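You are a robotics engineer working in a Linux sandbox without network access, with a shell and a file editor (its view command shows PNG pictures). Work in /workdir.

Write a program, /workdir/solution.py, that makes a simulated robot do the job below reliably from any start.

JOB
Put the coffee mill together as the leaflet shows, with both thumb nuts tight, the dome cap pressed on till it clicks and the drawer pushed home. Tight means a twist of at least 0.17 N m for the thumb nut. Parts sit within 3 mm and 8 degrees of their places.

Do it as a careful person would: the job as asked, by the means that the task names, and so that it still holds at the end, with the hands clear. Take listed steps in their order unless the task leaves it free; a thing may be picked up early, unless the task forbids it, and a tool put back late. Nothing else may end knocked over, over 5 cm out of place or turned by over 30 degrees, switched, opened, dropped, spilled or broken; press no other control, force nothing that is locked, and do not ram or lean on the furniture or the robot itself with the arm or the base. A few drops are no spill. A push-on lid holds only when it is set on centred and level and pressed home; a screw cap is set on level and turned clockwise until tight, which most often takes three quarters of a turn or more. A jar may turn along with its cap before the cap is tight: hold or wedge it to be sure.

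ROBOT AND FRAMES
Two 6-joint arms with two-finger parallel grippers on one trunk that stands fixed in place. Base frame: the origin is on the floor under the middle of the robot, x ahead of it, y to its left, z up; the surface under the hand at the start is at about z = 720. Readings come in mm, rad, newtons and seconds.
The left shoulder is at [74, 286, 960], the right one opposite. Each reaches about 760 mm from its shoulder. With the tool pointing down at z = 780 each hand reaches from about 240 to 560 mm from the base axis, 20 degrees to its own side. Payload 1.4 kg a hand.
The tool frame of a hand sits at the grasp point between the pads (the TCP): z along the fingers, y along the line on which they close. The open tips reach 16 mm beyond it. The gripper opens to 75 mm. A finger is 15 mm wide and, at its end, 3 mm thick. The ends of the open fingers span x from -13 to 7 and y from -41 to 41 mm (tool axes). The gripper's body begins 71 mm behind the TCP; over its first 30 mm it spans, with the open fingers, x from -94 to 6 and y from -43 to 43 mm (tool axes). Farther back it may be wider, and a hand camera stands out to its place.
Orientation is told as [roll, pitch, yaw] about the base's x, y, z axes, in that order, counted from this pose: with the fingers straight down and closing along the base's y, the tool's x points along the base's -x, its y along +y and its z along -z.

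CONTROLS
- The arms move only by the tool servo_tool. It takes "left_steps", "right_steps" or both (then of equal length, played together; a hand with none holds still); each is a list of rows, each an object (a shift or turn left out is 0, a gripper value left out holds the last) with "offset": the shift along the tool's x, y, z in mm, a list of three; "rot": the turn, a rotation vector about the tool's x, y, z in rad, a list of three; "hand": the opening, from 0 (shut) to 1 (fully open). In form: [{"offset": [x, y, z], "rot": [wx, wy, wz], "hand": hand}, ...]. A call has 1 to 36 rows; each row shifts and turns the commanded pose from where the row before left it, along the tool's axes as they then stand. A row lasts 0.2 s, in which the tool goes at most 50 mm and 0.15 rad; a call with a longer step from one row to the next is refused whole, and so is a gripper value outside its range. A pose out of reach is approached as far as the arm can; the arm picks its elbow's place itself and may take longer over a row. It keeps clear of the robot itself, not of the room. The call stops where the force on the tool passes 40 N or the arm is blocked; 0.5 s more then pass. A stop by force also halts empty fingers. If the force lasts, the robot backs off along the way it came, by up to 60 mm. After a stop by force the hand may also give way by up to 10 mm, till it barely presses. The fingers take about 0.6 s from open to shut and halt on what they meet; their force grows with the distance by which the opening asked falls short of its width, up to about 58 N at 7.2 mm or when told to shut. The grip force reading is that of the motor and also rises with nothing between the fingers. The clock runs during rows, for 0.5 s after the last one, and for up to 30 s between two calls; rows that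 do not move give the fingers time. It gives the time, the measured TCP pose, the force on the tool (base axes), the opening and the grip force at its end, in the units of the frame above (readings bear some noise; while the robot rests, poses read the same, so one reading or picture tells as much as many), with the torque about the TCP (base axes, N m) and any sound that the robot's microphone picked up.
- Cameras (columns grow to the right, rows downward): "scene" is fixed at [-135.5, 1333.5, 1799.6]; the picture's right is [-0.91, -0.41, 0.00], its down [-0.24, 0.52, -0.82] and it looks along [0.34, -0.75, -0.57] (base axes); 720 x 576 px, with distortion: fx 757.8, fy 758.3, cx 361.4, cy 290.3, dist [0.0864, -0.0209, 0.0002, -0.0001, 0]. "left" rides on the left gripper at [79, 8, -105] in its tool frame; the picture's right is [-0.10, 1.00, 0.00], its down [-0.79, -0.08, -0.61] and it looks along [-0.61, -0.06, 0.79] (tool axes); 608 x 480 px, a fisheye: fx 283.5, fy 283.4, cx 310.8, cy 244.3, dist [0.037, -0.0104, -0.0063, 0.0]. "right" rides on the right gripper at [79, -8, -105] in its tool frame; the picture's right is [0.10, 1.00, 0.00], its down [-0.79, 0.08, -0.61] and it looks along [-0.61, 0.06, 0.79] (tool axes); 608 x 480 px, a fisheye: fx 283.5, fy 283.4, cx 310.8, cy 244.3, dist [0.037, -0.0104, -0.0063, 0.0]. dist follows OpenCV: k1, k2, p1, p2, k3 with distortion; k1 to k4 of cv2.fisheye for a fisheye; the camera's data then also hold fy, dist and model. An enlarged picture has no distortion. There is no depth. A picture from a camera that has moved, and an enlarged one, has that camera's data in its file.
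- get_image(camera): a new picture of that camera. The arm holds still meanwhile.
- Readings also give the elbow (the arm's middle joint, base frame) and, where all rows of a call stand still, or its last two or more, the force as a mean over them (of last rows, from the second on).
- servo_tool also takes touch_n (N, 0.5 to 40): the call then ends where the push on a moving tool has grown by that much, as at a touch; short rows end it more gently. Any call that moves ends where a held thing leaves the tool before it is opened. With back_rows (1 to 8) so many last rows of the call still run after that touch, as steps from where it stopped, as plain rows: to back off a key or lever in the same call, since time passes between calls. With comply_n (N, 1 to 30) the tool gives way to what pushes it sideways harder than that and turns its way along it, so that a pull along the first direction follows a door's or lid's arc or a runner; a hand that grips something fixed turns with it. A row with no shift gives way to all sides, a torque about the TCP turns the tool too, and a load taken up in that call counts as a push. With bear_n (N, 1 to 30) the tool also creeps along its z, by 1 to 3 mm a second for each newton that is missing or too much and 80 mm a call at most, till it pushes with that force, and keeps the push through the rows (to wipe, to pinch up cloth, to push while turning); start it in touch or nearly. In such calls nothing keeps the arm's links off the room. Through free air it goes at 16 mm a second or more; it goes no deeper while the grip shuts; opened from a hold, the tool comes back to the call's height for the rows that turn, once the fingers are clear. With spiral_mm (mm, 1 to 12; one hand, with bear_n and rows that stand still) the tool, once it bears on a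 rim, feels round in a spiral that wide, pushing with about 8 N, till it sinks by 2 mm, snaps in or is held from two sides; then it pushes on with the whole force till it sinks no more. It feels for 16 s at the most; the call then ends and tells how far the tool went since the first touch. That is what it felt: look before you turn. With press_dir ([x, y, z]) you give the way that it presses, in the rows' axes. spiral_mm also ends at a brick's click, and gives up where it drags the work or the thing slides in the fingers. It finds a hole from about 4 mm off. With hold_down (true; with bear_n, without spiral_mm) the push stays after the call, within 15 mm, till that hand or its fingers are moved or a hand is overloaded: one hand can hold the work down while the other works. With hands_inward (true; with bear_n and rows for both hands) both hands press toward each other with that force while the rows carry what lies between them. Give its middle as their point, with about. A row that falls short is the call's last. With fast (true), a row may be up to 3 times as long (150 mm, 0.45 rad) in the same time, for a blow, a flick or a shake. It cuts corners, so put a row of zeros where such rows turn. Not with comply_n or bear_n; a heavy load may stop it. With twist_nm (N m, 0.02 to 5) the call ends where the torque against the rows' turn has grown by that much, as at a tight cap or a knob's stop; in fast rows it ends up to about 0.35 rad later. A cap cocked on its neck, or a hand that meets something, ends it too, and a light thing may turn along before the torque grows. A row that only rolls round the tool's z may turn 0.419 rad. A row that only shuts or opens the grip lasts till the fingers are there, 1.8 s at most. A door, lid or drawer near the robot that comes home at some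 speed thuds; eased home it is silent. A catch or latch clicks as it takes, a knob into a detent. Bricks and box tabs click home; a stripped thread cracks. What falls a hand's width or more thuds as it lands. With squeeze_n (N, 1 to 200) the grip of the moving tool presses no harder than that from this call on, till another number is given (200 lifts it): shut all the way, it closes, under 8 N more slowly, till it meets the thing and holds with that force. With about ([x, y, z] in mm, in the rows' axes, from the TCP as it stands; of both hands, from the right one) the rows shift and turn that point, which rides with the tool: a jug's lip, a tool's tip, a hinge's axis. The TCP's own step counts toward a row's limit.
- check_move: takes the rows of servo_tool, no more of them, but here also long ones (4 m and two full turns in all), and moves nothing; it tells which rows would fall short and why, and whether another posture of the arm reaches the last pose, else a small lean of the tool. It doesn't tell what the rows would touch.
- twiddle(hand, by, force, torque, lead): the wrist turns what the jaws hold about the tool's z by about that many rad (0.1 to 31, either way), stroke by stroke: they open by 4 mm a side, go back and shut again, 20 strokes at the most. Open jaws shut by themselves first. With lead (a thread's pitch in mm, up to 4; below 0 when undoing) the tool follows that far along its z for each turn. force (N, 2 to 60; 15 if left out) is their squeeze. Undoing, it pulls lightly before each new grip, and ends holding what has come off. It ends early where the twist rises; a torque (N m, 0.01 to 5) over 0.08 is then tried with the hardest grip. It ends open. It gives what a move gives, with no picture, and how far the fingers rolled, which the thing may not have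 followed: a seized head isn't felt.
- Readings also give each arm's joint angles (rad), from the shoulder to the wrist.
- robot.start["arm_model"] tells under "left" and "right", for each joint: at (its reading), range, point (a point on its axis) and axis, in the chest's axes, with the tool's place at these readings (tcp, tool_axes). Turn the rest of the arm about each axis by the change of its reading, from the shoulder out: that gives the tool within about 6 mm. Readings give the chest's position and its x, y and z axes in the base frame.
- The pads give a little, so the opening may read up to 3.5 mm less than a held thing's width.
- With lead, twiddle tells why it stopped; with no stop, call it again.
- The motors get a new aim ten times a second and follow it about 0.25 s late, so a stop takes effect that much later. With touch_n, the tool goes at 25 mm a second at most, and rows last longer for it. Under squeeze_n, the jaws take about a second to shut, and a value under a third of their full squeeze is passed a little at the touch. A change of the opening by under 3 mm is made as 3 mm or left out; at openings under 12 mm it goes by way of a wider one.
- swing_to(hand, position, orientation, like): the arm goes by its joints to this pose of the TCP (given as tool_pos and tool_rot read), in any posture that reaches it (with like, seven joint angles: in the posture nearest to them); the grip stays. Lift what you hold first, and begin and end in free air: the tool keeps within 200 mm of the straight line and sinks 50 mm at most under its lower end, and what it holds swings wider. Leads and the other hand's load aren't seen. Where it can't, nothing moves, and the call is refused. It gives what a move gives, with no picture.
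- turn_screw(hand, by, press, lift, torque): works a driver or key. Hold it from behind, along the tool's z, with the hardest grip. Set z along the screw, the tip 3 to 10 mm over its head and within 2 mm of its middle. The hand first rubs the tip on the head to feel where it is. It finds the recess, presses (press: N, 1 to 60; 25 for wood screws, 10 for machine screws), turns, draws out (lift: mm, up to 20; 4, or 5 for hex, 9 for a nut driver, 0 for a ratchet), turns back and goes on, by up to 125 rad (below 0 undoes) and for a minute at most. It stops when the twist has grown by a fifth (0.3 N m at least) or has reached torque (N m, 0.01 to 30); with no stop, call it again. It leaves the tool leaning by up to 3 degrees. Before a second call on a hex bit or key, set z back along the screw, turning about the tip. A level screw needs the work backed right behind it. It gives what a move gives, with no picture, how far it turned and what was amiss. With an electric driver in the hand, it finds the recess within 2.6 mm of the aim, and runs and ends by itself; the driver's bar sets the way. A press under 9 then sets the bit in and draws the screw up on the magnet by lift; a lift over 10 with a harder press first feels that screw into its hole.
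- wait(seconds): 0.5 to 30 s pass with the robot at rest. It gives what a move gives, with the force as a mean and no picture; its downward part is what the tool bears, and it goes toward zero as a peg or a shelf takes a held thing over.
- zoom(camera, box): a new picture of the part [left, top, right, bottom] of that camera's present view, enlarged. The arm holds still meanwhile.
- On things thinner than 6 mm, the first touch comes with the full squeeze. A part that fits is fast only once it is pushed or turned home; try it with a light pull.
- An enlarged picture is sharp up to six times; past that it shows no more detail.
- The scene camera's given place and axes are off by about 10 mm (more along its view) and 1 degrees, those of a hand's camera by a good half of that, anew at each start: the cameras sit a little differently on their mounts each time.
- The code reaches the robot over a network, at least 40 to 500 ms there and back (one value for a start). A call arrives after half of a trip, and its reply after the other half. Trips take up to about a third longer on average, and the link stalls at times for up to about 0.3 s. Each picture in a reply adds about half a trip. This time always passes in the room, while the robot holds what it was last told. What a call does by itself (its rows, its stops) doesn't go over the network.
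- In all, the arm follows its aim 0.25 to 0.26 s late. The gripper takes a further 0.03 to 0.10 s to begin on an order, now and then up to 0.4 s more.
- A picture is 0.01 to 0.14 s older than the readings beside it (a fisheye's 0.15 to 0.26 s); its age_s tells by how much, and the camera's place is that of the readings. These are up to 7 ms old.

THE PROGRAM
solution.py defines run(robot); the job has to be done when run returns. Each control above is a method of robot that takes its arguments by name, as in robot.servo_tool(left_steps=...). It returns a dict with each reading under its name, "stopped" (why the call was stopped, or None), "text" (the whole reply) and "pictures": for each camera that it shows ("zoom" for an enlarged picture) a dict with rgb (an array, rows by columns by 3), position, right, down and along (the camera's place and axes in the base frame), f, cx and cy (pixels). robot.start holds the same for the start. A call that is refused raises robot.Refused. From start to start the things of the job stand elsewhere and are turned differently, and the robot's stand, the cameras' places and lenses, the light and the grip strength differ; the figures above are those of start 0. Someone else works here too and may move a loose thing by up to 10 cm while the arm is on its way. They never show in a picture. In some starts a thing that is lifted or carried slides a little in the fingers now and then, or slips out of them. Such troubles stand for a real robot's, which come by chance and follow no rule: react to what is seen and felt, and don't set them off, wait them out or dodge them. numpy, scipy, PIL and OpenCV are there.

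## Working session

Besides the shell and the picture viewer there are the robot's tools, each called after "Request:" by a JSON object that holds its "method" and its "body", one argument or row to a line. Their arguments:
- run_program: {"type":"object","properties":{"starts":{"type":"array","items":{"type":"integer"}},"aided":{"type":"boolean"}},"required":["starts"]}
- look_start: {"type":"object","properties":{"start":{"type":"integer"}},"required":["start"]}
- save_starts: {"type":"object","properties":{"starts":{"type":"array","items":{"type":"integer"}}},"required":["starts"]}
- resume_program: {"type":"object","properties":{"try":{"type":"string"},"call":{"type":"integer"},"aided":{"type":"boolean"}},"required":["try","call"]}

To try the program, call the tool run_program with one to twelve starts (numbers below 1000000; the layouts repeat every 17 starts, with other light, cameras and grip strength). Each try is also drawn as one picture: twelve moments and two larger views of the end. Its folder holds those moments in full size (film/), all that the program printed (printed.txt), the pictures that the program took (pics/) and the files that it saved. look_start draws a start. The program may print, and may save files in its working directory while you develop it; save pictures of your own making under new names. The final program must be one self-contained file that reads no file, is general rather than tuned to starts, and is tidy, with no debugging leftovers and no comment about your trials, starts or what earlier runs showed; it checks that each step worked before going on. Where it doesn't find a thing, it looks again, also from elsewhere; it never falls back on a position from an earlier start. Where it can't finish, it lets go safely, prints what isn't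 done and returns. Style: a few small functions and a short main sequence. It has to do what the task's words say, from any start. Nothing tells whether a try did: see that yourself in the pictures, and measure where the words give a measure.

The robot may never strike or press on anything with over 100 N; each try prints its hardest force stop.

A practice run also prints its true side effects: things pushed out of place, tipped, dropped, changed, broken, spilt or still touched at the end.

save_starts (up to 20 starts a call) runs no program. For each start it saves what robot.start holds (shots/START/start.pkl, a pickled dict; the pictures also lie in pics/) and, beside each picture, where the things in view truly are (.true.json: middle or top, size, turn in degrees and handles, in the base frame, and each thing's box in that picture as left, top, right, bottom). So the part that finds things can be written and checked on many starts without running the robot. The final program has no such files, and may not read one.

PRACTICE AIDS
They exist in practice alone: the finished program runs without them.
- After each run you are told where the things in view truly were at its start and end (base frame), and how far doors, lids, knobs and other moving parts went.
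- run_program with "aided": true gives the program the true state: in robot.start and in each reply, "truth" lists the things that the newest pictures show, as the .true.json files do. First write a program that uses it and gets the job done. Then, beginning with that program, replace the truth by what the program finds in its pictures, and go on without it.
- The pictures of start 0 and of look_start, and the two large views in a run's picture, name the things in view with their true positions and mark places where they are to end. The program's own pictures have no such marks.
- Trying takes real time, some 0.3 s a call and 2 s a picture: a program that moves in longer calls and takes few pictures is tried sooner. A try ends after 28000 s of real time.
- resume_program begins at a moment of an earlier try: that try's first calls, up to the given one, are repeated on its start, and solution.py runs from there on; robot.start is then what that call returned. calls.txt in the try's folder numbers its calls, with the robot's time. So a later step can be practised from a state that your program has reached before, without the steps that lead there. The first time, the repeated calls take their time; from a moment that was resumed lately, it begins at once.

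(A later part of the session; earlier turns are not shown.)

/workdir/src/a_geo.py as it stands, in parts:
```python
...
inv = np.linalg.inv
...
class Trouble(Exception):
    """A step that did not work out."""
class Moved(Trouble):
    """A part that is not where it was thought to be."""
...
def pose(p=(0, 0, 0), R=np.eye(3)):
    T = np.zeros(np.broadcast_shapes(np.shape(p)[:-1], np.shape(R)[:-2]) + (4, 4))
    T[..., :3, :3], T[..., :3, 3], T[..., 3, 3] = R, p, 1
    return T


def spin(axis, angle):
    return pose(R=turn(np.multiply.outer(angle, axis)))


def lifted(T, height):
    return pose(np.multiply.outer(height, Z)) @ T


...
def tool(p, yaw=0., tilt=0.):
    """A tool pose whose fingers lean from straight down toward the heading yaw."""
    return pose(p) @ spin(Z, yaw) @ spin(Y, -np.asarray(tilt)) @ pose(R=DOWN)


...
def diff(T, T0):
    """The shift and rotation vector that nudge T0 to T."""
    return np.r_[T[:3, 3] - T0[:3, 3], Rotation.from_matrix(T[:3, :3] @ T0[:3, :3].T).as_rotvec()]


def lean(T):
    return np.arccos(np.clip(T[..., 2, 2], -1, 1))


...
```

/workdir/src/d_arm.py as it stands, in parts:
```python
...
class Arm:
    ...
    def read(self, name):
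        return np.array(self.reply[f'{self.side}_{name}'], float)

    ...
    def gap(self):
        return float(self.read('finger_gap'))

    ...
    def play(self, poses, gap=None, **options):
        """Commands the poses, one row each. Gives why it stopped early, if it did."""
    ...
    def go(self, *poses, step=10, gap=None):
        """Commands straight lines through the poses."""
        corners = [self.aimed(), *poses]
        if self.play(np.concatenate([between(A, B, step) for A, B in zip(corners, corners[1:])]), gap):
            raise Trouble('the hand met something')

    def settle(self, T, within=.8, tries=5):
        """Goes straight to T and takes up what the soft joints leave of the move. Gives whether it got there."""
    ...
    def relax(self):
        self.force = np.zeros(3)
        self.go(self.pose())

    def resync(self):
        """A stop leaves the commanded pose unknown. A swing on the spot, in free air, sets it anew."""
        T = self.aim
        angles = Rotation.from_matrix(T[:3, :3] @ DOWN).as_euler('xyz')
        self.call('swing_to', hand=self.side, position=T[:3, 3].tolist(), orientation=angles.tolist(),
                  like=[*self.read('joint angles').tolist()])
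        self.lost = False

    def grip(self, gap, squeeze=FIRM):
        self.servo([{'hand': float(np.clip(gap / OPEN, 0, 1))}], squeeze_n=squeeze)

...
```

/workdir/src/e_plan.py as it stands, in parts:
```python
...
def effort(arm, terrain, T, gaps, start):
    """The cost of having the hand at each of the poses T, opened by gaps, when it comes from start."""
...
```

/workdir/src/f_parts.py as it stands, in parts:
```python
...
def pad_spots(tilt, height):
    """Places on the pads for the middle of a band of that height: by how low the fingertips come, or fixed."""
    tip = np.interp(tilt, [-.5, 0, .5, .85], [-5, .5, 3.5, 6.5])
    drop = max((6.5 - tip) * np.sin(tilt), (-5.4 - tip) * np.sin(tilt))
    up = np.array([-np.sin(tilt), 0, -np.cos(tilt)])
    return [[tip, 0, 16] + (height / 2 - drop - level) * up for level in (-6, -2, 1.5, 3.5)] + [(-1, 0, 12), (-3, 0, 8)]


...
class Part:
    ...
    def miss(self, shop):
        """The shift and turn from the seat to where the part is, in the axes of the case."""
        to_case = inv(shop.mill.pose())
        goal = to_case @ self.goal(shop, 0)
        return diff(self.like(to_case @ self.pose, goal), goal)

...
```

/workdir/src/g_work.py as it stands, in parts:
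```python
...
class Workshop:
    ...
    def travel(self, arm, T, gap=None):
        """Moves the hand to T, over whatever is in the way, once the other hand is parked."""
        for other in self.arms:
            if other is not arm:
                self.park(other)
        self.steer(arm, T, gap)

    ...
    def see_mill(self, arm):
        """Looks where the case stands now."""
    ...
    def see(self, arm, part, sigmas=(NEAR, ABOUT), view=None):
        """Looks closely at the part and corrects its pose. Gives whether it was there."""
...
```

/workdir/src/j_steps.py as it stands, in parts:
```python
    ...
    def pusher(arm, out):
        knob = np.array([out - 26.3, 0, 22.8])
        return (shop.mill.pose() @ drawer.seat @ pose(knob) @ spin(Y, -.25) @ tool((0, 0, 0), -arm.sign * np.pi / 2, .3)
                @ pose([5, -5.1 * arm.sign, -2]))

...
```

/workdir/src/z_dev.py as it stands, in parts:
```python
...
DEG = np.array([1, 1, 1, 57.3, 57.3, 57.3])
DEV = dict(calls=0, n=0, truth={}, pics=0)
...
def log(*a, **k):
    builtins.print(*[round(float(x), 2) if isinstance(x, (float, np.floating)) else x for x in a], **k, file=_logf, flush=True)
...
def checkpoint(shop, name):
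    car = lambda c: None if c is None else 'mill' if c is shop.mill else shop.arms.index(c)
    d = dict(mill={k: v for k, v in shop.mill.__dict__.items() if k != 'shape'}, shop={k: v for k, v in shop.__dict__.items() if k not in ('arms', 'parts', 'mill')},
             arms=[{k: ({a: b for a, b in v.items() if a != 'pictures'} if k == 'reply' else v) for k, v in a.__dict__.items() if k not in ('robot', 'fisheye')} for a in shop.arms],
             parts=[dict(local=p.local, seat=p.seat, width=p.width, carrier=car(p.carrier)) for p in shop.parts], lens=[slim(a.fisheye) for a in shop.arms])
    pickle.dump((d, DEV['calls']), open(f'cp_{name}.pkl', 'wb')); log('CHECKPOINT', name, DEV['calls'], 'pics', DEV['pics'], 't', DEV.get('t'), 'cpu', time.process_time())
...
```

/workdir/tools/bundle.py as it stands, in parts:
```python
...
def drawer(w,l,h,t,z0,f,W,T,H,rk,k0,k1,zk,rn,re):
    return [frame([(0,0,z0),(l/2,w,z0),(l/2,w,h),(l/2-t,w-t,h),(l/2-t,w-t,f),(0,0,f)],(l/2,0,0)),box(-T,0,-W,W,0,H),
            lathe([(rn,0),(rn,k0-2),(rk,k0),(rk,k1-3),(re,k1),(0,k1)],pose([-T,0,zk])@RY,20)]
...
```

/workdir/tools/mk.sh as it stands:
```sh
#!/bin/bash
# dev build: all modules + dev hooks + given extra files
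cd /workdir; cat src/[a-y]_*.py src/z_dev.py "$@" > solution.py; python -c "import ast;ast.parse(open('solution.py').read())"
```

```bash
cd /workdir && cat src/f_parts.py src/g_work.py
```

```text
# ---------------------------------------------------------------- the parts

def pad_spots(tilt, height):
    """Places on the pads for the middle of a band of that height: by how low the fingertips come, or fixed."""
    tip = np.interp(tilt, [-.5, 0, .5, .85], [-5, .5, 3.5, 6.5])
    drop = max((6.5 - tip) * np.sin(tilt), (-5.4 - tip) * np.sin(tilt))
    up = np.array([-np.sin(tilt), 0, -np.cos(tilt)])
    return [[tip, 0, 16] + (height / 2 - drop - level) * up for level in (-6, -2, 1.5, 3.5)] + [(-1, 0, 12), (-3, 0, 8)]


def hold(centre, height, width, headings=circle(24), flaw=0., floor=-99):
    """Grasps (tool poses in the part's frame) on an upright band of a part, with their widths and flaws.

    The fingertips stay above floor.
    """
    tilts = np.radians(np.arange(-144, 145, 6))
    spots = np.array([pad_spots(tilt, height) for tilt in tilts])
    G = (tool(centre, np.reshape(headings, (-1, 1, 1)), tilts[:, None]) @ pose(-spots)).reshape(-1, 4, 4)
    x, _, z = np.moveaxis(apply(inv(G), centre + np.outer(np.linspace(-.5, .5, 7) * height, Z)), -1, 0)
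    inside = np.minimum.reduce([6.5 - x, 16 - z, .76 * (x + 5.4) + .65 * (15.2 - z)])
    cover = np.clip(inside / 3 + .2, 0, 1).mean(1)
    good = (cover > .3) & (apply(G, np.array([[6.5, 0, 15.6], [-5.4, 0, 15.6]]))[..., 2].min(1) > floor)
    return G[good], np.full(good.sum(), width), flaw + 5 * (1 - cover[good])


class Part:
    """A loose part. Its pose is kept in the frame of its carrier: a hand, the mill or (None) the bench.

    holds: the ways to take it; seat: its pose in the mill, which it also fits after each of so many turns;
    rolls: the turns about its x axis in which it may lie; halts: heights over the seat at which it is
    lined up; fall: how far it may drop into the seat; twist: how far it is turned to and fro to find the way in.
    """
    entry = 0

    def __init__(self, name, solids, holds, seat, turns, rolls, halts, weight=.4, fall=0, twist=0.):
        self.name, self.turns, self.halts, self.weight, self.fall, self.twist = name, turns, halts, weight, fall, twist
        self.points = surface(solids, 1.5)
        self.middle = (self.points.min(0) + self.points.max(0)) / 2
        self.radius = length(self.points - self.middle).max()
        self.shape = Shape(solids, np.clip(self.radius / 25, 1, 3))
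        self.grasps, self.widths, self.flaws = map(np.concatenate, zip(*holds))
        self.seats, self.rests = seat @ spin(Z, circle(turns)), spin(X, np.radians(rolls))
        self.seat, self.local, self.carrier, self.width = seat, None, None, 0

    @property
    def pose(self):
        return self.local if self.carrier is None else self.carrier.pose() @ self.local

    @pose.setter
    def pose(self, T):
        self.local = T if self.carrier is None else inv(self.carrier.pose()) @ T

    def hand_to(self, carrier):
        T, self.carrier = self.pose, carrier
        self.pose = T

    def centre(self):
        return apply(self.pose, self.middle)

    def like(self, T, model):
        """Among the poses that look the same as T, the one nearest to the model."""
        angle = heading(inv(model) @ T)
        step = 2 * np.pi / self.turns
        return T @ spin(Z, -angle if self.turns >= 24 else -step * np.round(angle / step))

    def shut_out(self, place):
        """An infinite cost for the grasps whose open hand cannot come straight down over the part at that place."""
        R = pose(R=place[:3, :3])
        alone, cost = Terrain(np.full(CELLS, -1e3), apply(R, self.points)), np.full(len(self.grasps), np.inf)
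        for width in np.unique(self.widths):
            i = np.flatnonzero((self.widths == width) & (lean(R @ self.grasps) > 1.7))
            cost[i[np.isfinite(alone.crowding(R @ self.grasps[i], hand_points(width + SLACK)[0], 0))]] = 0
        return cost

    def way_in(self, seats):
        """The part's poses at the start and at the end of its way into the seats."""
        return lifted(seats, self.halts[0]), lifted(seats, self.fall + self.entry / 2)

    def goal(self, shop, height):
        """The pose that the part should have at that height over its seat."""
        return shop.mill.pose() @ lifted(self.seat, height)

    def miss(self, shop):
        """The shift and turn from the seat to where the part is, in the axes of the case."""
        to_case = inv(shop.mill.pose())
        goal = to_case @ self.goal(shop, 0)
        return diff(self.like(to_case @ self.pose, goal), goal)

    def is_in(self, shop):
        miss = self.miss(shop)
        return length(miss[:2]) < 4.5 and -4 < miss[2] < self.entry + 3 and length(miss[3:]) < .13

    def put_in(self, shop, arm):
        lower_in(shop, arm)

    def finish(self, shop):
        pass


class Drawer(Part):
    def way_in(self, seats):
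        return pose([-116, 0, 30]) @ seats, pose([-74, 0, 0]) @ seats

    def is_in(self, shop):
        miss = self.miss(shop)
        return -80 < miss[0] < 5 and abs(miss[1]) < 8 and abs(miss[2]) < 9 and length(miss[3:]) < .2

    def put_in(self, shop, arm):
        slide_in(shop, arm)

    def finish(self, shop):
        push_home(shop, self)


class Hopper(Part):
    def goal(self, shop, height):
        return shop.mill.pose() @ pose(shop.spindle_offset() * (height > 40)) @ lifted(self.seat, height)


class Nut(Part):
    entry = 8

    def finish(self, shop):
        tighten(shop, self)


class OnSpindle(Part):
    def goal(self, shop, height):
        return shop.mill.pose() @ pose(shop.spindle_offset()) @ lifted(self.seat, height)


class Crank(OnSpindle):
    def goal(self, shop, height):
        spindle = shop.part('spindle')
        return super().goal(shop, height) @ spin(Z, heading(spindle.like(spindle.local, np.eye(4))))


class Cap(OnSpindle):
    entry = 4


def make_parts():
    """The parts in the order of the leaflet."""
    drawer = [frame([(0, 0, .4), (46.1, 42.2, .4), (46.1, 42.2, 37.2), (42.5, 38.6, 37.2), (42.5, 38.6, 4.3), (0, 0, 4.3)], (46.1, 0, 0)),
              box(-7, 0, -48, 48, 0, 43.4),
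              lathe([(3.9, 0), (3.9, 7), (8.8, 9), (8.8, 16.3), (7.2, 19.3), (0, 19.3)], pose([-7, 0, 23.8]) @ FRONT, 20)]
    burr = [frame([(11, 11, 0), (22, 22, 0), (22, 22, 17.6), (21.9, 21.9, 17.6), (11, 11, 17.6)]),
            lathe([(21.5, 17.6), (21.1, 17.6), (21.1, 28.1), (16.5, 28.1), (16.5, 17.6)])]
    spindle = [lathe([(0, 0), (14.6, 0), (14.6, 6.8), (6.8, 24.1), (4.9, 24.1), (4.9, 62.1), (0, 62.1)]),
               box(-3.3, 3.3, -3.3, 3.3, 62.1, 81.8), lathe([(2.9, 81.8), (2.9, 87.5), (2.4, 89), (1.5, 90), (0, 90)], sides=20)]
    hopper = [box(-65, 65, -65, 65, 0, 2.25), box(-6.4, 6.4, -36, 36, 34, 38.4), tube(6.2, 10.8, 34, 52.5),
              lathe([(27, 2.25), (31, 11), (36.8, 22.7), (40.1, 39.7), (36.4, 39.7), (33.8, 22.7), (25, 2.25)]),
              *[lathe([(4.1, 2.3), (4, 2.3), (4, 0)], pose(s), 20) for s in STUDS]]
    nut = [lathe([(3.05, 0), (7, 0), (7, 4), (12.2, 4), (12.35, 5.5), (12.35, 12.5), (12.2, 14), (3.05, 14), (3.05, 0)])]
    collar = [lathe([(5, 0), (16, 0), (16, 9), (5, 9), (5, 0)], sides=48, lobes=12, depth=.05)]
    crank = [frame([(4, 4, 0), (8.9, 8.9, 0), (8.9, 8.9, 10.8), (4, 4, 10.8), (4, 4, 0)]), box(8.9, 80, -5.7, 5.7, 0, 4),
             lathe([(5.2, 4), (5.8, 11), (9.6, 15), (12, 18.4), (11.7, 26.7), (9.6, 29.5), (5.4, 31.5), (0, 31.8)], pose(73 * X), 20)]
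    cap = [lathe([(3, 8), (3, 0), (8, 0), (8, 11), (6.7, 13.5), (5, 15.8), (0, 16.5)])]
    two, four = circle(2), circle(4)
    return [
        Drawer('drawer', drawer, [*(hold((22, y, 29), 14, 3.6, two) for y in (-40.4, 40.4)), hold((-3.5, 0, 37), 12, 7, two + np.pi / 2)],
               pose([-52.4, 0, -66.8]), 1, [0, 90, -90, 180], [30], weight=1),
        Part('bush', [tube(3.6, 8, 0, 10)], [hold((0, 0, 5), 10, 16)], pose(-17.4 * Z), 24, [0, 90], [24], weight=0, fall=7),
        Part('burr', burr, [hold((0, 0, 23), 10, 42, floor=19), hold((0, 0, 12), 11, 44, four, 1)],
             pose(-17.4 * Z), 4, [0, 90, 180], [24], weight=2, fall=2, twist=.03),
        Part('spindle', spindle, [hold((0, 0, 48), 16, 9.8), hold((0, 0, 72), 16, 7, four, .5)], pose(-7.4 * Z), 4, [0, 98], [23], weight=.8),
        Hopper('hopper', hopper, [hold((0, 0, 46), 13, 22, floor=40)], pose(), 2, [0], [90, 54, 22], weight=3.5, twist=.015),
        *[Nut('nut', nut, [hold((0, 0, 9), 10, 25)], pose(stud + 2.25 * Z), 24, [0, 90, 180], [19]) for stud in STUDS],
        OnSpindle('collar', collar, [hold((0, 0, 4.5), 9, 33)], pose(52.5 * Z), 12, [0, 90], [35]),
        Crank('crank', crank, [hold((0, 0, 6), 10, 18, two), hold((0, 0, 8), 6, 18, two + np.pi / 2, 1, floor=4.5), hold((73, 0, 22), 9, 24, flaw=4)],
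              pose(61.5 * Z) @ spin(Z, -np.pi / 2), 1, [0, 90, -90], [26], weight=.7, twist=.12),
        Cap('cap', cap, [hold((0, 0, 6.5), 9, 16)], pose(72.5 * Z), 24, [0, 90, 180], [15], weight=0)]


# ---------------------------------------------------------------- the bench and what is on it

SEEN = .6
NEAR, ABOUT = np.array([2, 2, 2, .03, .03, .04]), np.array([5, 5, 4, .08, .08, .1])


class Mill:
    """The case, which carries the parts that are in place."""

    def __init__(self):
        self.place, self.shape = np.eye(4), Shape(CASE, 50)

    def pose(self):
        return self.place


class Workshop:
    """The two arms and what is known of the bench."""

    def __init__(self, robot):
        self.arms = [Arm(robot, 'right'), Arm(robot, 'left')]
        self.parts, self.mill = make_parts(), Mill()
        self.heights = ground(cell_places())

    def part(self, name):
        return next(p for p in self.parts if p.name == name)

    def held(self, arm):
        return next((p for p in self.parts if p.carrier is arm), None)

    def known(self, without=None):
        return [p for p in self.parts if p.local is not None and p is not without]

    def spindle_offset(self):
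        """How far the tip of the spindle leans off the middle of the case."""
        return apply(self.part('spindle').local, 88 * Z) * [1, 1, 0]

    def terrain(self, without=None):
        things = [apply(p.pose, p.points) for p in self.known(without) if p.carrier not in self.arms]
        x = cell_places()[..., 0]
        heights = np.select([x < self.arms[0].errors[6] + 105, x > 140], [95, 190], self.heights)
        return Terrain(heights, np.concatenate([apply(self.mill.pose(), CASE_POINTS), *things]))

    def covers(self, arm, without=None):
        """The things that may hide others."""
        return [arm.body(), (self.mill.shape, self.mill.pose()), *((p.shape, p.pose) for p in self.known(without))]

    def travel(self, arm, T, gap=None):
        """Moves the hand to T, over whatever is in the way, once the other hand is parked."""
        for other in self.arms:
            if other is not arm:
                self.park(other)
        self.steer(arm, T, gap)

    def park(self, arm):
        T = tool(arm.errors[6:9] + [250, 150 * arm.sign, 50], .5 * arm.sign, .3)
        if length(diff(T, arm.pose())[:3]) > 30:
            self.steer(arm, T, None)

    def steer(self, arm, T, gap):
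        part = self.held(arm)
        load = np.zeros((0, 3)) if part is None else apply(part.local, part.points[::1 + len(part.points) // 300])
        up, across, down = route(arm, self.terrain(), T, max(arm.gap(), gap or 0), load)
        arm.settle(up[-1], 6)
        if arm.lost:
            arm.resync()
        if arm.play(paced(across, arm.aimed()) + paced(down, across[-1]) * (len(down) > 1), gap):
            raise Trouble('the hand was stopped on its way')

    def see_mill(self, arm):
        """Looks where the case stands now."""
        mounted = [p for p in self.parts if p.carrier is self.mill]
        shape = Shape(CASE + [apply(p.local, g) for p in mounted for g in p.shape.solids], 3, least=100)
        others = [arm.body(), *((p.shape, p.pose) for p in self.known() if p not in mounted)]
        view = arm.look()
        T, score = fit(view, shape, [self.mill.pose()], (5, 5, 2, .01, .01, .04), others, 3)
        note(view, shape, T, others, 'mill', score, np.eye(4))  # DEV
        if score < .5:
            self.mill.lost = True
            raise Trouble('the case is not where it was')
        self.mill.place = T

    def see(self, arm, part, sigmas=(NEAR, ABOUT), view=None):
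        """Looks closely at the part and corrects its pose. Gives whether it was there."""
        view = view or arm.look(part.centre(), part.radius + 15)
        for sigma in sigmas:
            T, score = fit(view, part.shape, [part.pose], sigma, self.covers(arm, part))
            note(view, part.shape, T, self.covers(arm, part), part.name, score, part.pose, self)  # DEV
            if score > SEEN:
                part.pose = part.like(T, part.pose)
                return True
        return False

    def see_held(self, arm):
        """Looks how the part lies in the hand, and how the spindle under it stands."""
        part, spindle = self.held(arm), self.part('spindle')
        view = arm.look(part.centre(), part.radius + 22)
        if arm.gap() < part.width - 4 - part.width / 10 or not self.see(arm, part, view=view):
            raise Trouble(f'the {part.name} has slipped')
        if isinstance(part, OnSpindle) and length(part.miss(self)[:3]) < 60:
            guesses = spindle.pose @ spin(Z, np.arange(-2, 4) * np.pi / 12)
            T, score = fit(view, spindle.shape, guesses, (.3, .3, .6, .012, .012, .1), self.covers(arm, spindle))
            note(view, spindle.shape, T, self.covers(arm, spindle), 'spindle', score, spindle.pose, self)  # DEV
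            if score > SEEN:
                spindle.pose = T
```

```bash
cd /workdir && cat src/i_hand.py src/j_steps.py src/z_dev.py /tmp/m.py
```

```text
# ---------------------------------------------------------------- choosing grasps and places

Plan = namedtuple('Plan', 'cost arm grasp seat place')
NO_PLAN = Plan(np.inf, None, None, None, None)
LANE = (-205, -60, 58)


def cheapest(plans):
    return min(plans, key=lambda plan: plan.cost, default=NO_PLAN)


def in_lane(shop, P):
    """Which points lie where the drawer has to pass."""
    x, y, _ = np.moveaxis(apply(inv(shop.mill.pose()), P), -1, 0)
    return (x > LANE[0]) & (x < LANE[1]) & (np.abs(y) < LANE[2])


def grounded(part, T):
    """T, raised or lowered until the part touches the bare bench."""
    P = apply(T, part.points)
    return lifted(T, (ground(P) - P[:, 2]).max())


def free_spots(shop, terrain, part, count):
    """Level, bare spots with room round them, spread over the part of the bench that the hands reach."""
    places = cell_places()
    bare = (terrain.heights < ground(places) + 1) & ~in_lane(shop, np.dstack([places, terrain.heights]))
    level = cv2.morphologyEx(ground(places), cv2.MORPH_GRADIENT, disc(1)) == 0
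    room, flat = (cv2.distanceTransform(m.astype(np.uint8), cv2.DIST_L2, 3) * CELL for m in (bare, level))
    reach = np.min([np.abs(length(places - arm.errors[6:8]) - 400) for arm in shop.arms], 0)
    merit = np.minimum(room - part.radius, 60) - .2 * reach - .3 * np.maximum(0, np.abs(places[..., 1]) - 250)
    merit[(room < part.radius + 10) | (flat < part.radius + 5)] = -np.inf
    spots = []
    while len(spots) < count and np.isfinite(merit.max()):
        spots.append(places[np.unravel_index(merit.argmax(), CELLS)])
        merit[length(places - spots[-1]) < 90] = -np.inf
    return spots


class Planner:
    """Finds the easiest way to get a part into the mill, directly or by way of a place on the bench."""

    def __init__(self, shop, part):
        self.shop, self.part, self.terrain = shop, part, shop.terrain(part)
        self.seating = {arm: self.seating_costs(arm) for arm in shop.arms}

    def seating_costs(self, arm):
        """For each grasp and each seat, the cost of putting the part in."""
        part = self.part
        costs = np.full((len(part.grasps), part.turns), np.inf)
        i = np.flatnonzero(np.isfinite(part.shut_out(np.eye(4))))
        starts, ends = (self.shop.mill.pose() @ places @ part.grasps[i, None] for places in part.way_in(part.seats))
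        costs[i] = effort(arm, self.terrain, ends, part.widths[i, None] + LOOSE, starts)
        return costs + isinstance(part, Drawer) * 4 * (np.pi - lean(part.grasps[:, None])) ** 2

    def picking_costs(self, arm, place, costs):
        """The costs of the grasps, with that of picking the part up from the place added."""
        i = np.flatnonzero(np.isfinite(costs))
        T, costs = place @ self.part.grasps[i], costs + self.part.flaws
        costs[i] += effort(arm, self.terrain, T, self.part.widths[i] + SLACK, lifted(T, 25))
        return costs

    def direct(self, place):
        plans, shut_out = [], self.part.shut_out(place)
        for arm, seating in self.seating.items():
            costs = self.picking_costs(arm, place, seating.min(1) + shut_out)
            k = costs.argmin()
            plans.append(Plan(costs[k], arm, k, self.part.seats[seating[k].argmin()], None))
        return cheapest(plans)

    def placing(self, arm, place, grasps, widths, costs):
        """The best of the grasps for setting the part down at the place, where it may sway the last bit by itself."""
        sways = np.array([0, -.15, .15, -.3, .3])
        T = (place @ grasps)[:, None] @ spin(Y, sways)
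        total = costs[:, None] + 25 * sways ** 2 + effort(arm, self.terrain, T, widths[:, None] + LOOSE, lifted(T, 25))
        k, j = np.unravel_index(total.argmin(), total.shape)
        return Plan(total[k, j], arm, k, None, grounded(self.part, T[k, j] @ inv(grasps[k])))

    def places(self, rests):
        return [grounded(self.part, pose([*spot, 0]) @ spin(Z, yaw + RNG.uniform(0, .5)) @ rest @ pose(-self.part.middle))
                for spot in free_spots(self.shop, self.terrain, self.part, 6) for rest in rests for yaw in circle(10)]

    def detour(self):
        """A place on the bench from which the part is easier to get in, and the grasp that takes it there."""
        part, plans = self.part, []
        upside_down = lean(part.pose) > 2.1
        places, shut_out = self.places(part.rests[1:2] if upside_down else part.rests[:1]), part.shut_out(part.pose)
        later = [lean(place) * 10 if upside_down else self.direct(place).cost for place in places]
        for arm in self.shop.arms:
            costs = self.picking_costs(arm, part.pose, shut_out)
            costs += np.where(lean(places[0] @ part.grasps) > 1.85, 0, np.inf)
            i = np.argsort(costs)[:min(150, np.isfinite(costs).sum())]
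            for place, cost in zip(places, later):
                if len(i) and cost < cheapest(plans).cost:
                    plan = self.placing(arm, place, part.grasps[i], part.widths[i], costs[i] + cost)
                    plans.append(plan._replace(grasp=i[plan.grasp]))
        return cheapest(plans)

    def best(self):
        direct = self.direct(self.part.pose)
        return direct if direct.cost < 10 else cheapest([direct, self.detour()])


# ---------------------------------------------------------------- picking up and setting down

def pick(shop, part, plan):
    """Takes the part, steering the open hand by what its camera sees."""
    arm, grasp, width = plan.arm, part.grasps[plan.grasp], part.widths[plan.grasp]
    planned = part.pose
    shop.travel(arm, lifted(planned @ grasp, 32), width + SLACK + 4)
    if not shop.see(arm, part, [ABOUT]) or length(diff(part.pose, planned)[:3]) > 14:
        raise Moved(part)
    arm.settle(lifted(part.pose @ grasp, 22), 2.5)
    for _ in range(3):
        arm.settle(part.pose @ grasp, 1.2)
        if not shop.see(arm, part):
            raise Moved(part)
        log('   off', diff(arm.pose(), part.pose @ grasp) * DEG)  # DEV
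        if length(diff(arm.pose(), part.pose @ grasp)[:3]) < 2.2:
            break
    part.hand_to(arm)
    part.width = width
    arm.grip(0, FIRM)
    log('   gap', arm.gap())  # DEV
    arm.force = part.weight * Z
    above = lifted(arm.pose(), 30)
    arm.go(above, step=5)
    arm.settle(above, 6)
    shop.see_held(arm)


def release(shop, arm, rise=28):
    """Lets the held part go where it is and rises clear of it."""
    part = shop.held(arm)
    arm.relax()
    part.hand_to(None)
    arm.grip(part.width + LOOSE)
    arm.settle(lifted(arm.pose(), rise), 5)
    return part


def set_down(shop, arm, place):
    part = shop.held(arm)
    shop.travel(arm, lifted(place @ inv(part.local), 22))
    shop.see_held(arm)
    T = place @ inv(part.local)
    arm.go(lifted(T, -4), step=4)
    arm.force = -Z
    arm.go(arm.pose())
    release(shop, arm)
    part.pose = grounded(part, upright_or_resting(part, part.pose))
    if not shop.see(arm, part):
        raise Moved(part)


def upright_or_resting(part, T):
    """The pose into which the part sways when it is let go at T."""
    ups = part.rests[:, 2, :3] if part.turns == 1 else (part.rests[:, None] @ spin(Z, circle(part.turns)))[..., 2, :3].reshape(-1, 3)
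    up = T[:3, :3] @ ups[(ups @ T[2, :3]).argmax()]
    centre = apply(T, part.middle)
    return pose(centre, turn(np.cross(up, Z))) @ pose(-centre) @ T


# ---------------------------------------------------------------- putting parts in from above

def tool_for(shop, arm, height):
    """The tool pose that has the held part at that height over its seat."""
    part = shop.held(arm)
    return part.goal(shop, height) @ inv(part.local)


def line_up(shop, arm, target, within=1.):
    """Looks and corrects until the tool is at target(), a pose that depends on what is seen."""
    for k in range(4):
        shop.see_mill(arm)
        if k == 0:
            shop.see_held(arm)
        error = diff(arm.pose(), target())
        log('   line up', error * DEG)  # DEV
        if length(error[:2]) < within and abs(error[2]) < 3 and length(error[3:]) < .025 or k == 3:
            return
        arm.settle(target(), .7 * within)


def feel_round(shop, arm, width):
    """Presses lightly and rubs the part to and fro over the way in, along the arm, while it sweeps across."""
    part = shop.held(arm)
    T, centre = tool_for(shop, arm, part.miss(shop)[2] - 1), part.pose[:3, 3]
    along = unit((centre - arm.errors[6:9]) * [1, 1, 0])
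    phase = circle(32)
    shifts = np.outer(np.sin(8 * phase) * (1.8 + .3 * width), along) + np.outer(np.sin(phase) * width, np.cross(Z, along))
    arm.force = -2.5 * Z
    arm.go(T)
    arm.go(*(pose(shift) @ turned(T, part.twist * np.sin(3 * a), centre) for shift, a in zip(shifts, phase)), T)


def sink(shop, arm, goal):
    """Lowers the held part to the height goal over its seat. Gives whether it got there."""
    part, widths = shop.held(arm), [2, 5, 8]
    while (height := part.miss(shop)[2]) > goal + 2:
        arm.force = part.weight * Z
        arm.go(tool_for(shop, arm, max(height - 14, goal - 7 if goal <= part.entry else goal - 3)), step=4)
        log('   sink', part.miss(shop) * DEG, arm.read('wrist_force'))  # DEV
        if part.miss(shop)[2] > max(height - 1.5, goal + 2):
            shop.see_mill(arm)
            shop.see_held(arm)
            log('   stuck', part.miss(shop) * DEG)  # DEV
            if part.miss(shop)[2] > goal + 2:
                if not widths:
                    return False
                feel_round(shop, arm, widths.pop(0))
                log('   felt', part.miss(shop) * DEG, arm.read('wrist_force'))  # DEV
    return True


def lower_in(shop, arm):
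    """Brings the held part over its seat, lines it up and lowers it in."""
    part = shop.held(arm)
    shop.travel(arm, tool_for(shop, arm, part.halts[0] + 8))
    for _ in range(3):
        for height, goal in zip(part.halts, [*part.halts[1:], part.entry]):
            line_up(shop, arm, lambda: tool_for(shop, arm, height), 3 if height > 80 else 1)
            if not sink(shop, arm, goal):
                break
        else:
            return
        arm.force = part.weight * Z
        arm.go(lifted(arm.pose(), 12), tool_for(shop, arm, part.halts[0] + 4), step=5)
    raise Trouble(f'the {part.name} does not go in')


# ---------------------------------------------------------------- the drawer

def slide_in(shop, arm):
    """Enters the drawer corner first, straightens it and slides it in as far as the fingers allow."""
    part = shop.held(arm)

    def target(x, y, z, yaw):
        swing = pose(92 * X) @ spin(Z, yaw) @ spin(Y, .04) @ pose(-92 * X)
        return shop.mill.pose() @ pose([x, y, z]) @ part.seat @ swing @ inv(part.local)

    shop.travel(arm, target(-116, 0, 25, 0))
    shop.see_mill(arm)
    shop.see_held(arm)
    arm.settle(target(-120, 3, 5, .11), 1.5)
    arm.go(target(-104, 3, 4, .11))
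    line_up(shop, arm, lambda: target(-104, 3, 3, .11), 1.2)
    for x, y, yaw in (-104, 3, .11), (-96, 3, .11), (-90, 3, .11), (-90, -3, .11), (-82, -2, .055), (-74, -1, 0), (-66, 0, 0), (-62, 0, 0):
        T = target(x, y, 0, yaw)
        for k in range(3):
            error = diff(T, arm.pose()) * [1, 1, 0, 1, 1, 1]
            if k and length(error[:2]) < 1.5:
                break
            aim = nudge(arm.aimed(), error * (.7 if k else 1))
            arm.go(lifted(aim, T[2, 3] - 5 - aim[2, 3]), step=5)
        log('   slide', x, k, part.miss(shop) * DEG, arm.read('wrist_force'))  # DEV
        if length(diff(T, arm.pose())[:2]) > 6:
            break
    shop.see_mill(arm)
    if not part.is_in(shop):
        arm.go(pose([-25, 0, 0]) @ arm.pose(), target(-120, 0, 10, 0), step=5)
        raise Trouble('the drawer does not go in')


def push_home(shop, drawer):
    """Pushes on the drawer's knob with the side of a shut finger, in short steps."""
    def pusher(arm, out):
        knob = np.array([out - 26.3, 0, 22.8])
        return (shop.mill.pose() @ drawer.seat @ pose(knob) @ spin(Y, -.25) @ tool((0, 0, 0), -arm.sign * np.pi / 2, .3)
                @ pose([5, -5.1 * arm.sign, -2]))

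    if drawer.miss(shop)[0] > -1.2:
        return
    start, terrain = drawer.miss(shop)[0] - 22, shop.terrain(drawer)
    arm = min(shop.arms, key=lambda a: effort(a, terrain, pusher(a, start)[None], 0, pusher(a, 0)[None])[0])
    shop.travel(arm, pusher(arm, start), 0)
    for _ in range(16):
        shop.see_mill(arm)
        if not shop.see(arm, drawer):
            raise Moved(drawer)
        out = drawer.miss(shop)[0]
        log('   drawer out', drawer.miss(shop) * DEG, arm.read('wrist_force'))  # DEV
        if out > -1.2:
            break
        arm.settle(pusher(arm, min(out + 14, 3.5)), 2, 3)
        finger = (inv(pusher(arm, 0)) @ arm.pose())[:3, 3] @ (inv(shop.mill.pose()) @ pusher(arm, 0))[0, :3]
        drawer.pose = pose(shop.mill.pose()[:3, 0] * np.clip(finger - out, 0, -out)) @ drawer.pose
    arm.go(pusher(arm, out - 22))
    if out <= -1.2:
        raise Trouble('the drawer sticks')


# ================================================================ DEV ONLY
import pickle, time, os, builtins
np.set_printoptions(precision=1, suppress=True, linewidth=170)
DEG = np.array([1, 1, 1, 57.3, 57.3, 57.3])
DEV = dict(calls=0, n=0, truth={}, pics=0)
_logf = open('log.txt', 'w')
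def log(*a, **k):
    builtins.print(*[round(float(x), 2) if isinstance(x, (float, np.floating)) else x for x in a], **k, file=_logf, flush=True)
_call = Arm.call
def call(self, name, **k):
    r = _call(self, name, **k); DEV['calls'] += 1; DEV['t'] = r.get('t'); DEV['pics'] += name in ('get_image', 'zoom')
    for t in r.get('truth', []):
        if 'yaw' in t: DEV['truth'].setdefault(t['name'], []).append(t)
    if name not in ('get_image', 'zoom') and (r['stopped'] or 'heard' in r['text']):
        txt = ' | '.join(l for l in r['text'].split('\n') if l and not l.startswith(('left_', 'right_', 'chest', 't:', 'truth', 'stops so')) and 'joints allow' not in l and 'allow a turn' not in l)
        log(f"   #{DEV['calls']} {self.side} {name} F{self.read('wrist_force')} M{np.round(self.read('wrist_torque'),2).tolist()} gap {self.gap()} :: {txt[:200]}")
    return r
Arm.call = call
def draw(view, items, others=()):
    im = np.ascontiguousarray(view.rgb.copy())
    for shape, T in items:
        for u in view.contour(shape, T, others)[2]:
            cv2.circle(im, tuple(np.round(u * 16).astype(int)), 14, (0, 255, 0), -1, cv2.LINE_AA, 4)
    return im
def slim(view):
    return dict(png=cv2.imencode('.png', view.rgb)[1], place=view.place, f=view.focus, cx=view.centre[0], cy=view.centre[1], dist=view.fisheye, model='fisheye' if view.fisheye is not None else None)
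def note(view, shape, T, others, tag, score, before, shop=None):
    DEV['n'] += 1; n = DEV['n']
    cv2.imwrite(f"d{n:03d}_{tag}.jpg", draw(view, [(shape, T)], others)[..., ::-1])
    if DEV.get('keep', True) and (tag != 'mill' or score < .65):
        pickle.dump(dict(tag=tag, view=slim(view), T=T, before=before, others=[([g.astype(np.float32) for g in s.solids], P) for s, P in others if length(P[:3, 3] - T[:3, 3]) < 170]), open(f"o{n:03d}_{tag}.pkl", 'wb'))
    if shop is None: log(f' d{n} {tag} {score:.2f}', diff(T, before) * DEG)
    else:
        C = inv(shop.mill.pose()) @ T
        log(f' d{n} {tag} {score:.2f} at', C[:3, 3], f'lean {lean(T)*57.3:.0f} yaw {heading(C)*57.3:.0f} moved', diff(T, before) * DEG)
def checkpoint(shop, name):
    car = lambda c: None if c is None else 'mill' if c is shop.mill else shop.arms.index(c)
    d = dict(mill={k: v for k, v in shop.mill.__dict__.items() if k != 'shape'}, shop={k: v for k, v in shop.__dict__.items() if k not in ('arms', 'parts', 'mill')},
             arms=[{k: ({a: b for a, b in v.items() if a != 'pictures'} if k == 'reply' else v) for k, v in a.__dict__.items() if k not in ('robot', 'fisheye')} for a in shop.arms],
             parts=[dict(local=p.local, seat=p.seat, width=p.width, carrier=car(p.carrier)) for p in shop.parts], lens=[slim(a.fisheye) for a in shop.arms])
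    pickle.dump((d, DEV['calls']), open(f'cp_{name}.pkl', 'wb')); log('CHECKPOINT', name, DEV['calls'], 'pics', DEV['pics'], 't', DEV.get('t'), 'cpu', time.process_time())
def restore(robot, path):
    d, DEV['calls'] = pickle.load(open(path, 'rb'))
    class Fake: start = pickle.load(open('/workdir/shots/0/start.pkl', 'rb'))
    shop = Workshop(Fake); shop.__dict__.update(d['shop']); shop.mill.__dict__.update(d['mill'])
    for a, v, l in zip(shop.arms, d['arms'], d['lens']):
        a.__dict__.update(v); a.robot = robot; a.fisheye = View(dict(l, rgb=cv2.imdecode(l['png'], 1)), l['place'])
        if robot: old = a.raw(); a.reply.update(robot.start); log('restore', a.side, diff(a.raw(), old) * DEG)
    for p, v in zip(shop.parts, d['parts']):
        p.__dict__.update(v); c = v['carrier']; p.carrier = None if c is None else shop.mill if c == 'mill' else shop.arms[c]
    return shop
def from_truth(shop):
    tr = DEV['truth']; case = np.array([*tr['coffee mill case'][0]['centre'][:2], 805.])
    for p in shop.parts:
        ts = {tuple(t['centre']): t for n, l in tr.items() if n.split()[-1] == p.name for t in l}; ts = sorted(ts.values(), key=lambda t: t['centre'])
        t = ts[-1 if p.name == 'nut' and p.seats[0, 0, 3] > 0 else 0]; y = np.radians(t['yaw'] + (0 if p.name == 'crank' else 90)); guesses = []
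        for tl in [np.zeros(3)] if t['tilt'] < 2 else [np.radians(t['tilt']) * np.array([np.cos(a), np.sin(a), 0]) for a in circle(12)]:
            for dy in ([0] if p.name != 'collar' else [0, .13, .26, .39]):
                R = turn(tl) @ turn([0, 0, y + dy]); guesses.append(pose(t['centre'] - case - R @ p.middle, R))
        p.pose = guesses[0]; p.guesses = guesses
    for p in shop.parts:
        if len(p.guesses) > 1:
            c = p.centre(); arm = min(shop.arms, key=lambda a: length(a.errors[6:9] - c)); az = np.arctan2(*(c - arm.errors[6:9])[1::-1])
            shop.travel(arm, drawn_in(arm, tool(c + (70 + p.radius) * Z, az, .3)), OPEN); v = arm.look(c, p.radius + 15)
            T, s = fit(v, p.shape, p.guesses, (5, 5, 4, .06, .06, .06), shop.covers(arm, p), count=16000); note(v, p.shape, T, shop.covers(arm, p), p.name, s, p.pose, shop); p.pose = T
def calibrate(shop):
    for arm in shop.arms:
        s=arm.sign
        for k,(p,yaw,tilt) in enumerate((([-200,200,190],-.3,.2),([-150,130,120],-1.0,0.),([-170,20,100],.3,.1),([-60,200,130],-1.2,.3),([-30,20,70],-.5,.7))):
            T=drawn_in(arm,tool(np.array(p)*[1,s,1],yaw*s,tilt));shop.travel(arm,T)
            if k==0: log('cam',arm.calibrate_camera(),arm.lens[:3,3])
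            log(arm.find_bench(),end=' ')
        log(arm.errors[:6]*57,arm.errors[6:9],arm.errors[9:]*57)
def tighten(shop,part): pass
def mount(shop,part):
    for _ in range(3):
        if part.is_in(shop):
            part.finish(shop);part.hand_to(shop.mill);return
        t=time.process_time();plan=Planner(shop,part).best()
        if not np.isfinite(plan.cost): raise Trouble('no plan')
        G=part.grasps[plan.grasp];log('PLAN',part.name,plan.arm.side,'cost',plan.cost,'G',G[:3,3],'tilt',(np.pi-lean(G))*57.3,'w',part.widths[plan.grasp],'place',None if plan.place is None else plan.place[:3,3],'cpu',time.process_time()-t)
        pick(shop,part,plan)
        if plan.place is not None: set_down(shop,plan.arm,plan.place);continue
        part.seat=plan.seat;part.put_in(shop,plan.arm);checkpoint(shop,part.name+'_in')
        release(shop,plan.arm,45 if part.name=='drawer' else 28);shop.see_mill(plan.arm);shop.see(plan.arm,part);log('  miss',part.miss(shop)*DEG)
    raise Trouble('not mounted')
def run(robot):
    shop=Workshop(robot);calibrate(shop);from_truth(shop);checkpoint(shop,'cal')
    for k,part in enumerate(shop.parts):
        mount(shop,part);checkpoint(shop,f'{k}{part.name}')
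    for a in shop.arms: shop.park(a)
```

```bash
cd /workdir && grep -n "def arc" -A75 runs/020_start5/solution.py | head -120; ls runs | tail -8; cat tools/lib.py
```

```text
999:def arc(shop,arm,part):
1000-    terrain=shop.terrain(part);yaws=np.radians(np.arange(-180,181,5));best=None
1001-    for tilt in np.radians([18,24,30,36,42,48,54]):
1002-        G=tool((0,0,9),0.,tilt)@pose(-np.array(pad_spots(tilt,10)[2]))
1003-        T=shop.case@part.seat@pose(3*Z)@spin(Z,yaws)@G
1004-        c=effort(arm,terrain,T,33.,T);ok=c<8
1005-        runs=np.split(np.arange(len(yaws)),np.flatnonzero(np.diff(ok))+1);r=max((r for r in runs if ok[r[0]]),key=len,default=[])
1006-        if len(r): print('tilt',round(tilt*57.3),yaws[r[0]]*57.3,yaws[r[-1]]*57.3,c[r].round(1))
1007-        if len(r) and(best is None or len(r)>best[0]+1): best=(len(r),G,yaws[r[0]],yaws[r[-1]])
1008-    return best[1:]
1009-def run(robot):
1010-    shop=restore(robot,'/workdir/runs/016_start5/cp_pushed.pkl');L,R=shop.left,shop.right
1011-    part=shop.parts[4]
1012-    pick(shop,L,part);carry(shop,L,part,(part.halts[0]+8)*Z);insert(shop,L,part,.012)
1013-    park(shop,L);checkpoint(shop,'hopperon')
1014-    part=shop.parts[5]
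1015-    pick(shop,R,part);carry(shop,R,part,(part.halts[0]+8)*Z);align(shop,R,part,part.halts[0]*Z);checkpoint(shop,'nut')
1016-    lower(shop,R,part,0);see_held(shop,R,part,'on');checkpoint(shop,'nuton')
1017-    part=shop.parts[5];arm=R;part.pose=arm.pose()@part.in_hand
1018-    G,lo,hi=arc(shop,arm,part)
1019-    c=part.pose[:3,3];T0=arm.pose();y0=yaw_of(T0@pose(R=DOWN))
1020-    arm.force=-3*Z
1021-    st=arm.play([turned(T0,a,c) for a in np.arange(0,lo-y0,-.07)],twist_nm=.3);print('first',st,where(shop,arm,part))
1022-    arm.relax();part.pose=arm.pose()@part.in_hand;arm.grip(33);h=7
1023-    base=pose(part.seat[:3,3])
1024-    def P(y,h): return shop.case@base@pose(h*Z)@spin(Z,y)@G
1025-    total=0
1026-    for k in range(70):
1027-        if arm.lost: arm.resync()
1028-        y=yaw_of(inv(shop.case)@arm.pose()@pose(R=DOWN))
1029-        arm.go(*[P(a,h) for a in np.linspace(y,hi,2+int(abs(hi-y)/.1))],step=20)
1030-        if k%4==0 or st:
1031-            shop.see_mill(arm,part);part.pose,s=see(shop,arm,part,[shop.case@base@pose(h*Z)],(1.5,1.5,2,.03,.03,.01),'stroke');h=(inv(shop.case@base)@part.pose)[2,3];print('   h',h,'after',total/6.283)
1032-        arm.settle(P(hi,h),1)
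1033-        arm.grip(0,squeeze_n=25);A=arm.pose()
1034-        arm.force=-2*Z
1035-        st=arm.play([P(a,h) for a in np.linspace(hi,lo,2+int((hi-lo)/.08))],twist_nm=.3)
1036-        arm.force=0*Z
1037-        d=diff(arm.pose(),A)[5];total-=d
1038-        print(k,'turned',round(d*57.3),'off',diff(arm.pose(),P(hi+d,h))*DEG)
1039-        if st: 
1040-            stops=DEV['stops']=DEV.get('stops',0)+1;checkpoint(shop,f'stop{stops}')
1041-        else: arm.relax()
1042-        arm.grip(33)
1043-        if DEV.get('stops',0)>=3: break
1044-    arm.settle(lifted(arm.pose(),30),5);shop.see_mill(arm,part);see(shop,arm,part,[shop.case@base],(1.5,1.5,2,.03,.03,.01),'end')
014_start5
015_start5
015_start7
016_start5
017_start5
018_start5
019_start5
020_start5
import glob,json,pickle,sys,os,time
for f in sorted(glob.glob('/workdir/src/[a-y]_*.py')): exec(open(f).read())
_cwd=os.getcwd();os.chdir('/tmp');exec(open('/workdir/src/z_dev.py').read());os.chdir(_cwd)
log=print
def note(*a,**k): pass
np.set_printoptions(precision=2,suppress=True,linewidth=170)
DEG=np.array([1,1,1,57.3,57.3,57.3])
def load_pic(png):
    d=json.load(open(png[:-4]+'.json'));d['rgb']=cv2.imread(png)[...,::-1].copy();return d
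def unslim(d): return View(dict(d,rgb=cv2.imdecode(d['png'],1)),d['place'])
def draw(view, items, others=(),gamma=1):
    im = (255*(view.rgb/255.)**gamma).astype(np.uint8).copy()
    for shape, T in items:
        for u in view.contour(shape, T, others)[2]:
            cv2.circle(im, tuple(np.round(u * 16).astype(int)), 12, (0, 255, 0), -1, cv2.LINE_AA, 4)
    return im
def sheet(ims,out,cols,w,flip=True):
    ims=[cv2.resize(i[::-1,::-1] if flip else i,(w,int(w*i.shape[0]/i.shape[1])),interpolation=cv2.INTER_AREA if w<i.shape[1] else cv2.INTER_CUBIC) for i in ims]
    h=max(i.shape[0] for i in ims);S=np.zeros((h*-(-len(ims)//cols),w*cols,3),np.uint8)
    for k,i in enumerate(ims): S[k//cols*h:k//cols*h+i.shape[0],k%cols*w:k%cols*w+w]=i
    cv2.imwrite(out,S[...,::-1])
```

View /workdir/start0/pics/000_scene.png

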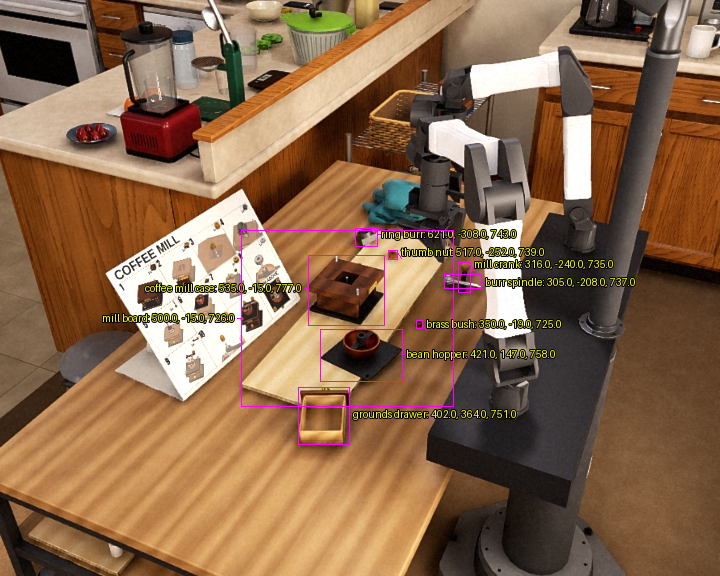

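```bash
cd /workdir && python - <<'E'
s=open('src/j_steps.py').read()
old=s[s.index("    for _ in range(16):\n        shop.see_mill(arm)"):]
new='''    for _ in range(16):
        shop.see_mill(arm)
        if not shop.see(arm, drawer):
            raise Moved(drawer)
        out = drawer.miss(shop)[0]
        log('   drawer out', drawer.miss(shop) * DEG, arm.read('wrist_force'))  # DEV
        if out > -1.2:
            break
        arm.settle(pusher(arm, min(out + 14, 3.5)), 2, 3)
        finger = (inv(pusher(arm, 0)) @ arm.pose())[:3, 3] @ (inv(shop.mill.pose()) @ pusher(arm, 0))[0, :3]
        drawer.pose = pose(shop.mill.pose()[:3, 0] * np.clip(finger - out, 0, -out)) @ drawer.pose
    arm.go(pusher(arm, out - 22))
    if out <= -1.2:
        raise Trouble('the drawer sticks')


# ---------------------------------------------------------------- the nuts

def widest_stroke(shop, nut):
    """The arm, the grasp and the range of headings that turn the nut farthest in one stroke."""
    terrain, headings, strokes = shop.terrain(nut), np.radians(np.arange(-180, 181, 5)), []
    for arm in shop.arms:
        for tilt in np.radians(np.arange(0, 61, 6)):
            grasp = tool((0, 0, 9), 0., tilt) @ pose(-np.array(pad_spots(tilt, 10)[2]))
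            T = shop.mill.pose() @ pose(nut.seat[:3, 3] + 2 * Z) @ spin(Z, headings) @ grasp
            free = effort(arm, terrain, T, 33., T) < 8
            for run in np.split(np.arange(len(free)), np.flatnonzero(np.diff(free)) + 1):
                if free[run[0]]:
                    strokes.append((min(len(run), 30) - 3 * tilt, arm, grasp, headings[run[0]], headings[run[-1]]))
    return max(strokes, key=lambda stroke: stroke[0])[1:]


def tighten(shop, nut):
    arm, grasp, low, high = widest_stroke(shop, nut)
    log('stroke', arm.side, 'tilt', 180 - lean(grasp) * 57.3, low * 57.3, high * 57.3)  # DEV

    def at(angle):
        return shop.mill.pose() @ pose(nut.seat[:3, 3] + height * Z) @ spin(Z, angle) @ grasp

    height = nut.miss(shop)[2]
    shop.travel(arm, lifted(at(high), 25), 36)
    total, stops = 0, 0
    for k in range(60):
        if k % 3 == 0 or stopped:
            if k:
                arm.settle(at(high), 1.5)
            shop.see_mill(arm)
            shop.see(arm, nut)
            height = nut.miss(shop)[2]
            log('   h', nut.miss(shop) * DEG, 'after', total / 6.283)
        arm.settle(at(high), 1.2)
        arm.grip(0, 25)
        A = arm.pose()
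        arm.force = -2 * Z
        stopped = arm.play([at(a) for a in np.linspace(high, low, 2 + int((high - low) / .09))], twist_nm=.3)
        arm.force = 0 * Z
        d = diff(arm.pose(), A)[5]
        total -= d
        log(k, 'turned', round(d * 57.3), 'gap', arm.gap(), 'off', diff(arm.pose(), at(high + d)) * DEG, 'M', np.round(arm.read('wrist_torque'), 2).tolist())
        if stopped:
            stops += 1
            checkpoint(shop, f'stop{DEV["calls"]}')
        else:
            arm.relax()
        arm.grip(33)
        if stops >= 3:
            break
        if arm.lost:
            arm.settle(lifted(arm.pose(), 20), 5)
            arm.resync()
        arm.go(*[at(a) for a in np.linspace(high + d, high, 2 + int(abs(d) / .12))], step=20)
    arm.settle(lifted(arm.pose(), 30), 5)
    shop.see_mill(arm)
    shop.see(arm, nut)
'''
open('src/j_steps.py','w').write(s.replace(old,new))
m=open('/tmp/m.py').read().replace("def tighten(shop,part): pass\n","")
open('/tmp/m.py','w').write(m)
E
tools/mk.sh /tmp/m.py
```

```text
(no output)
```

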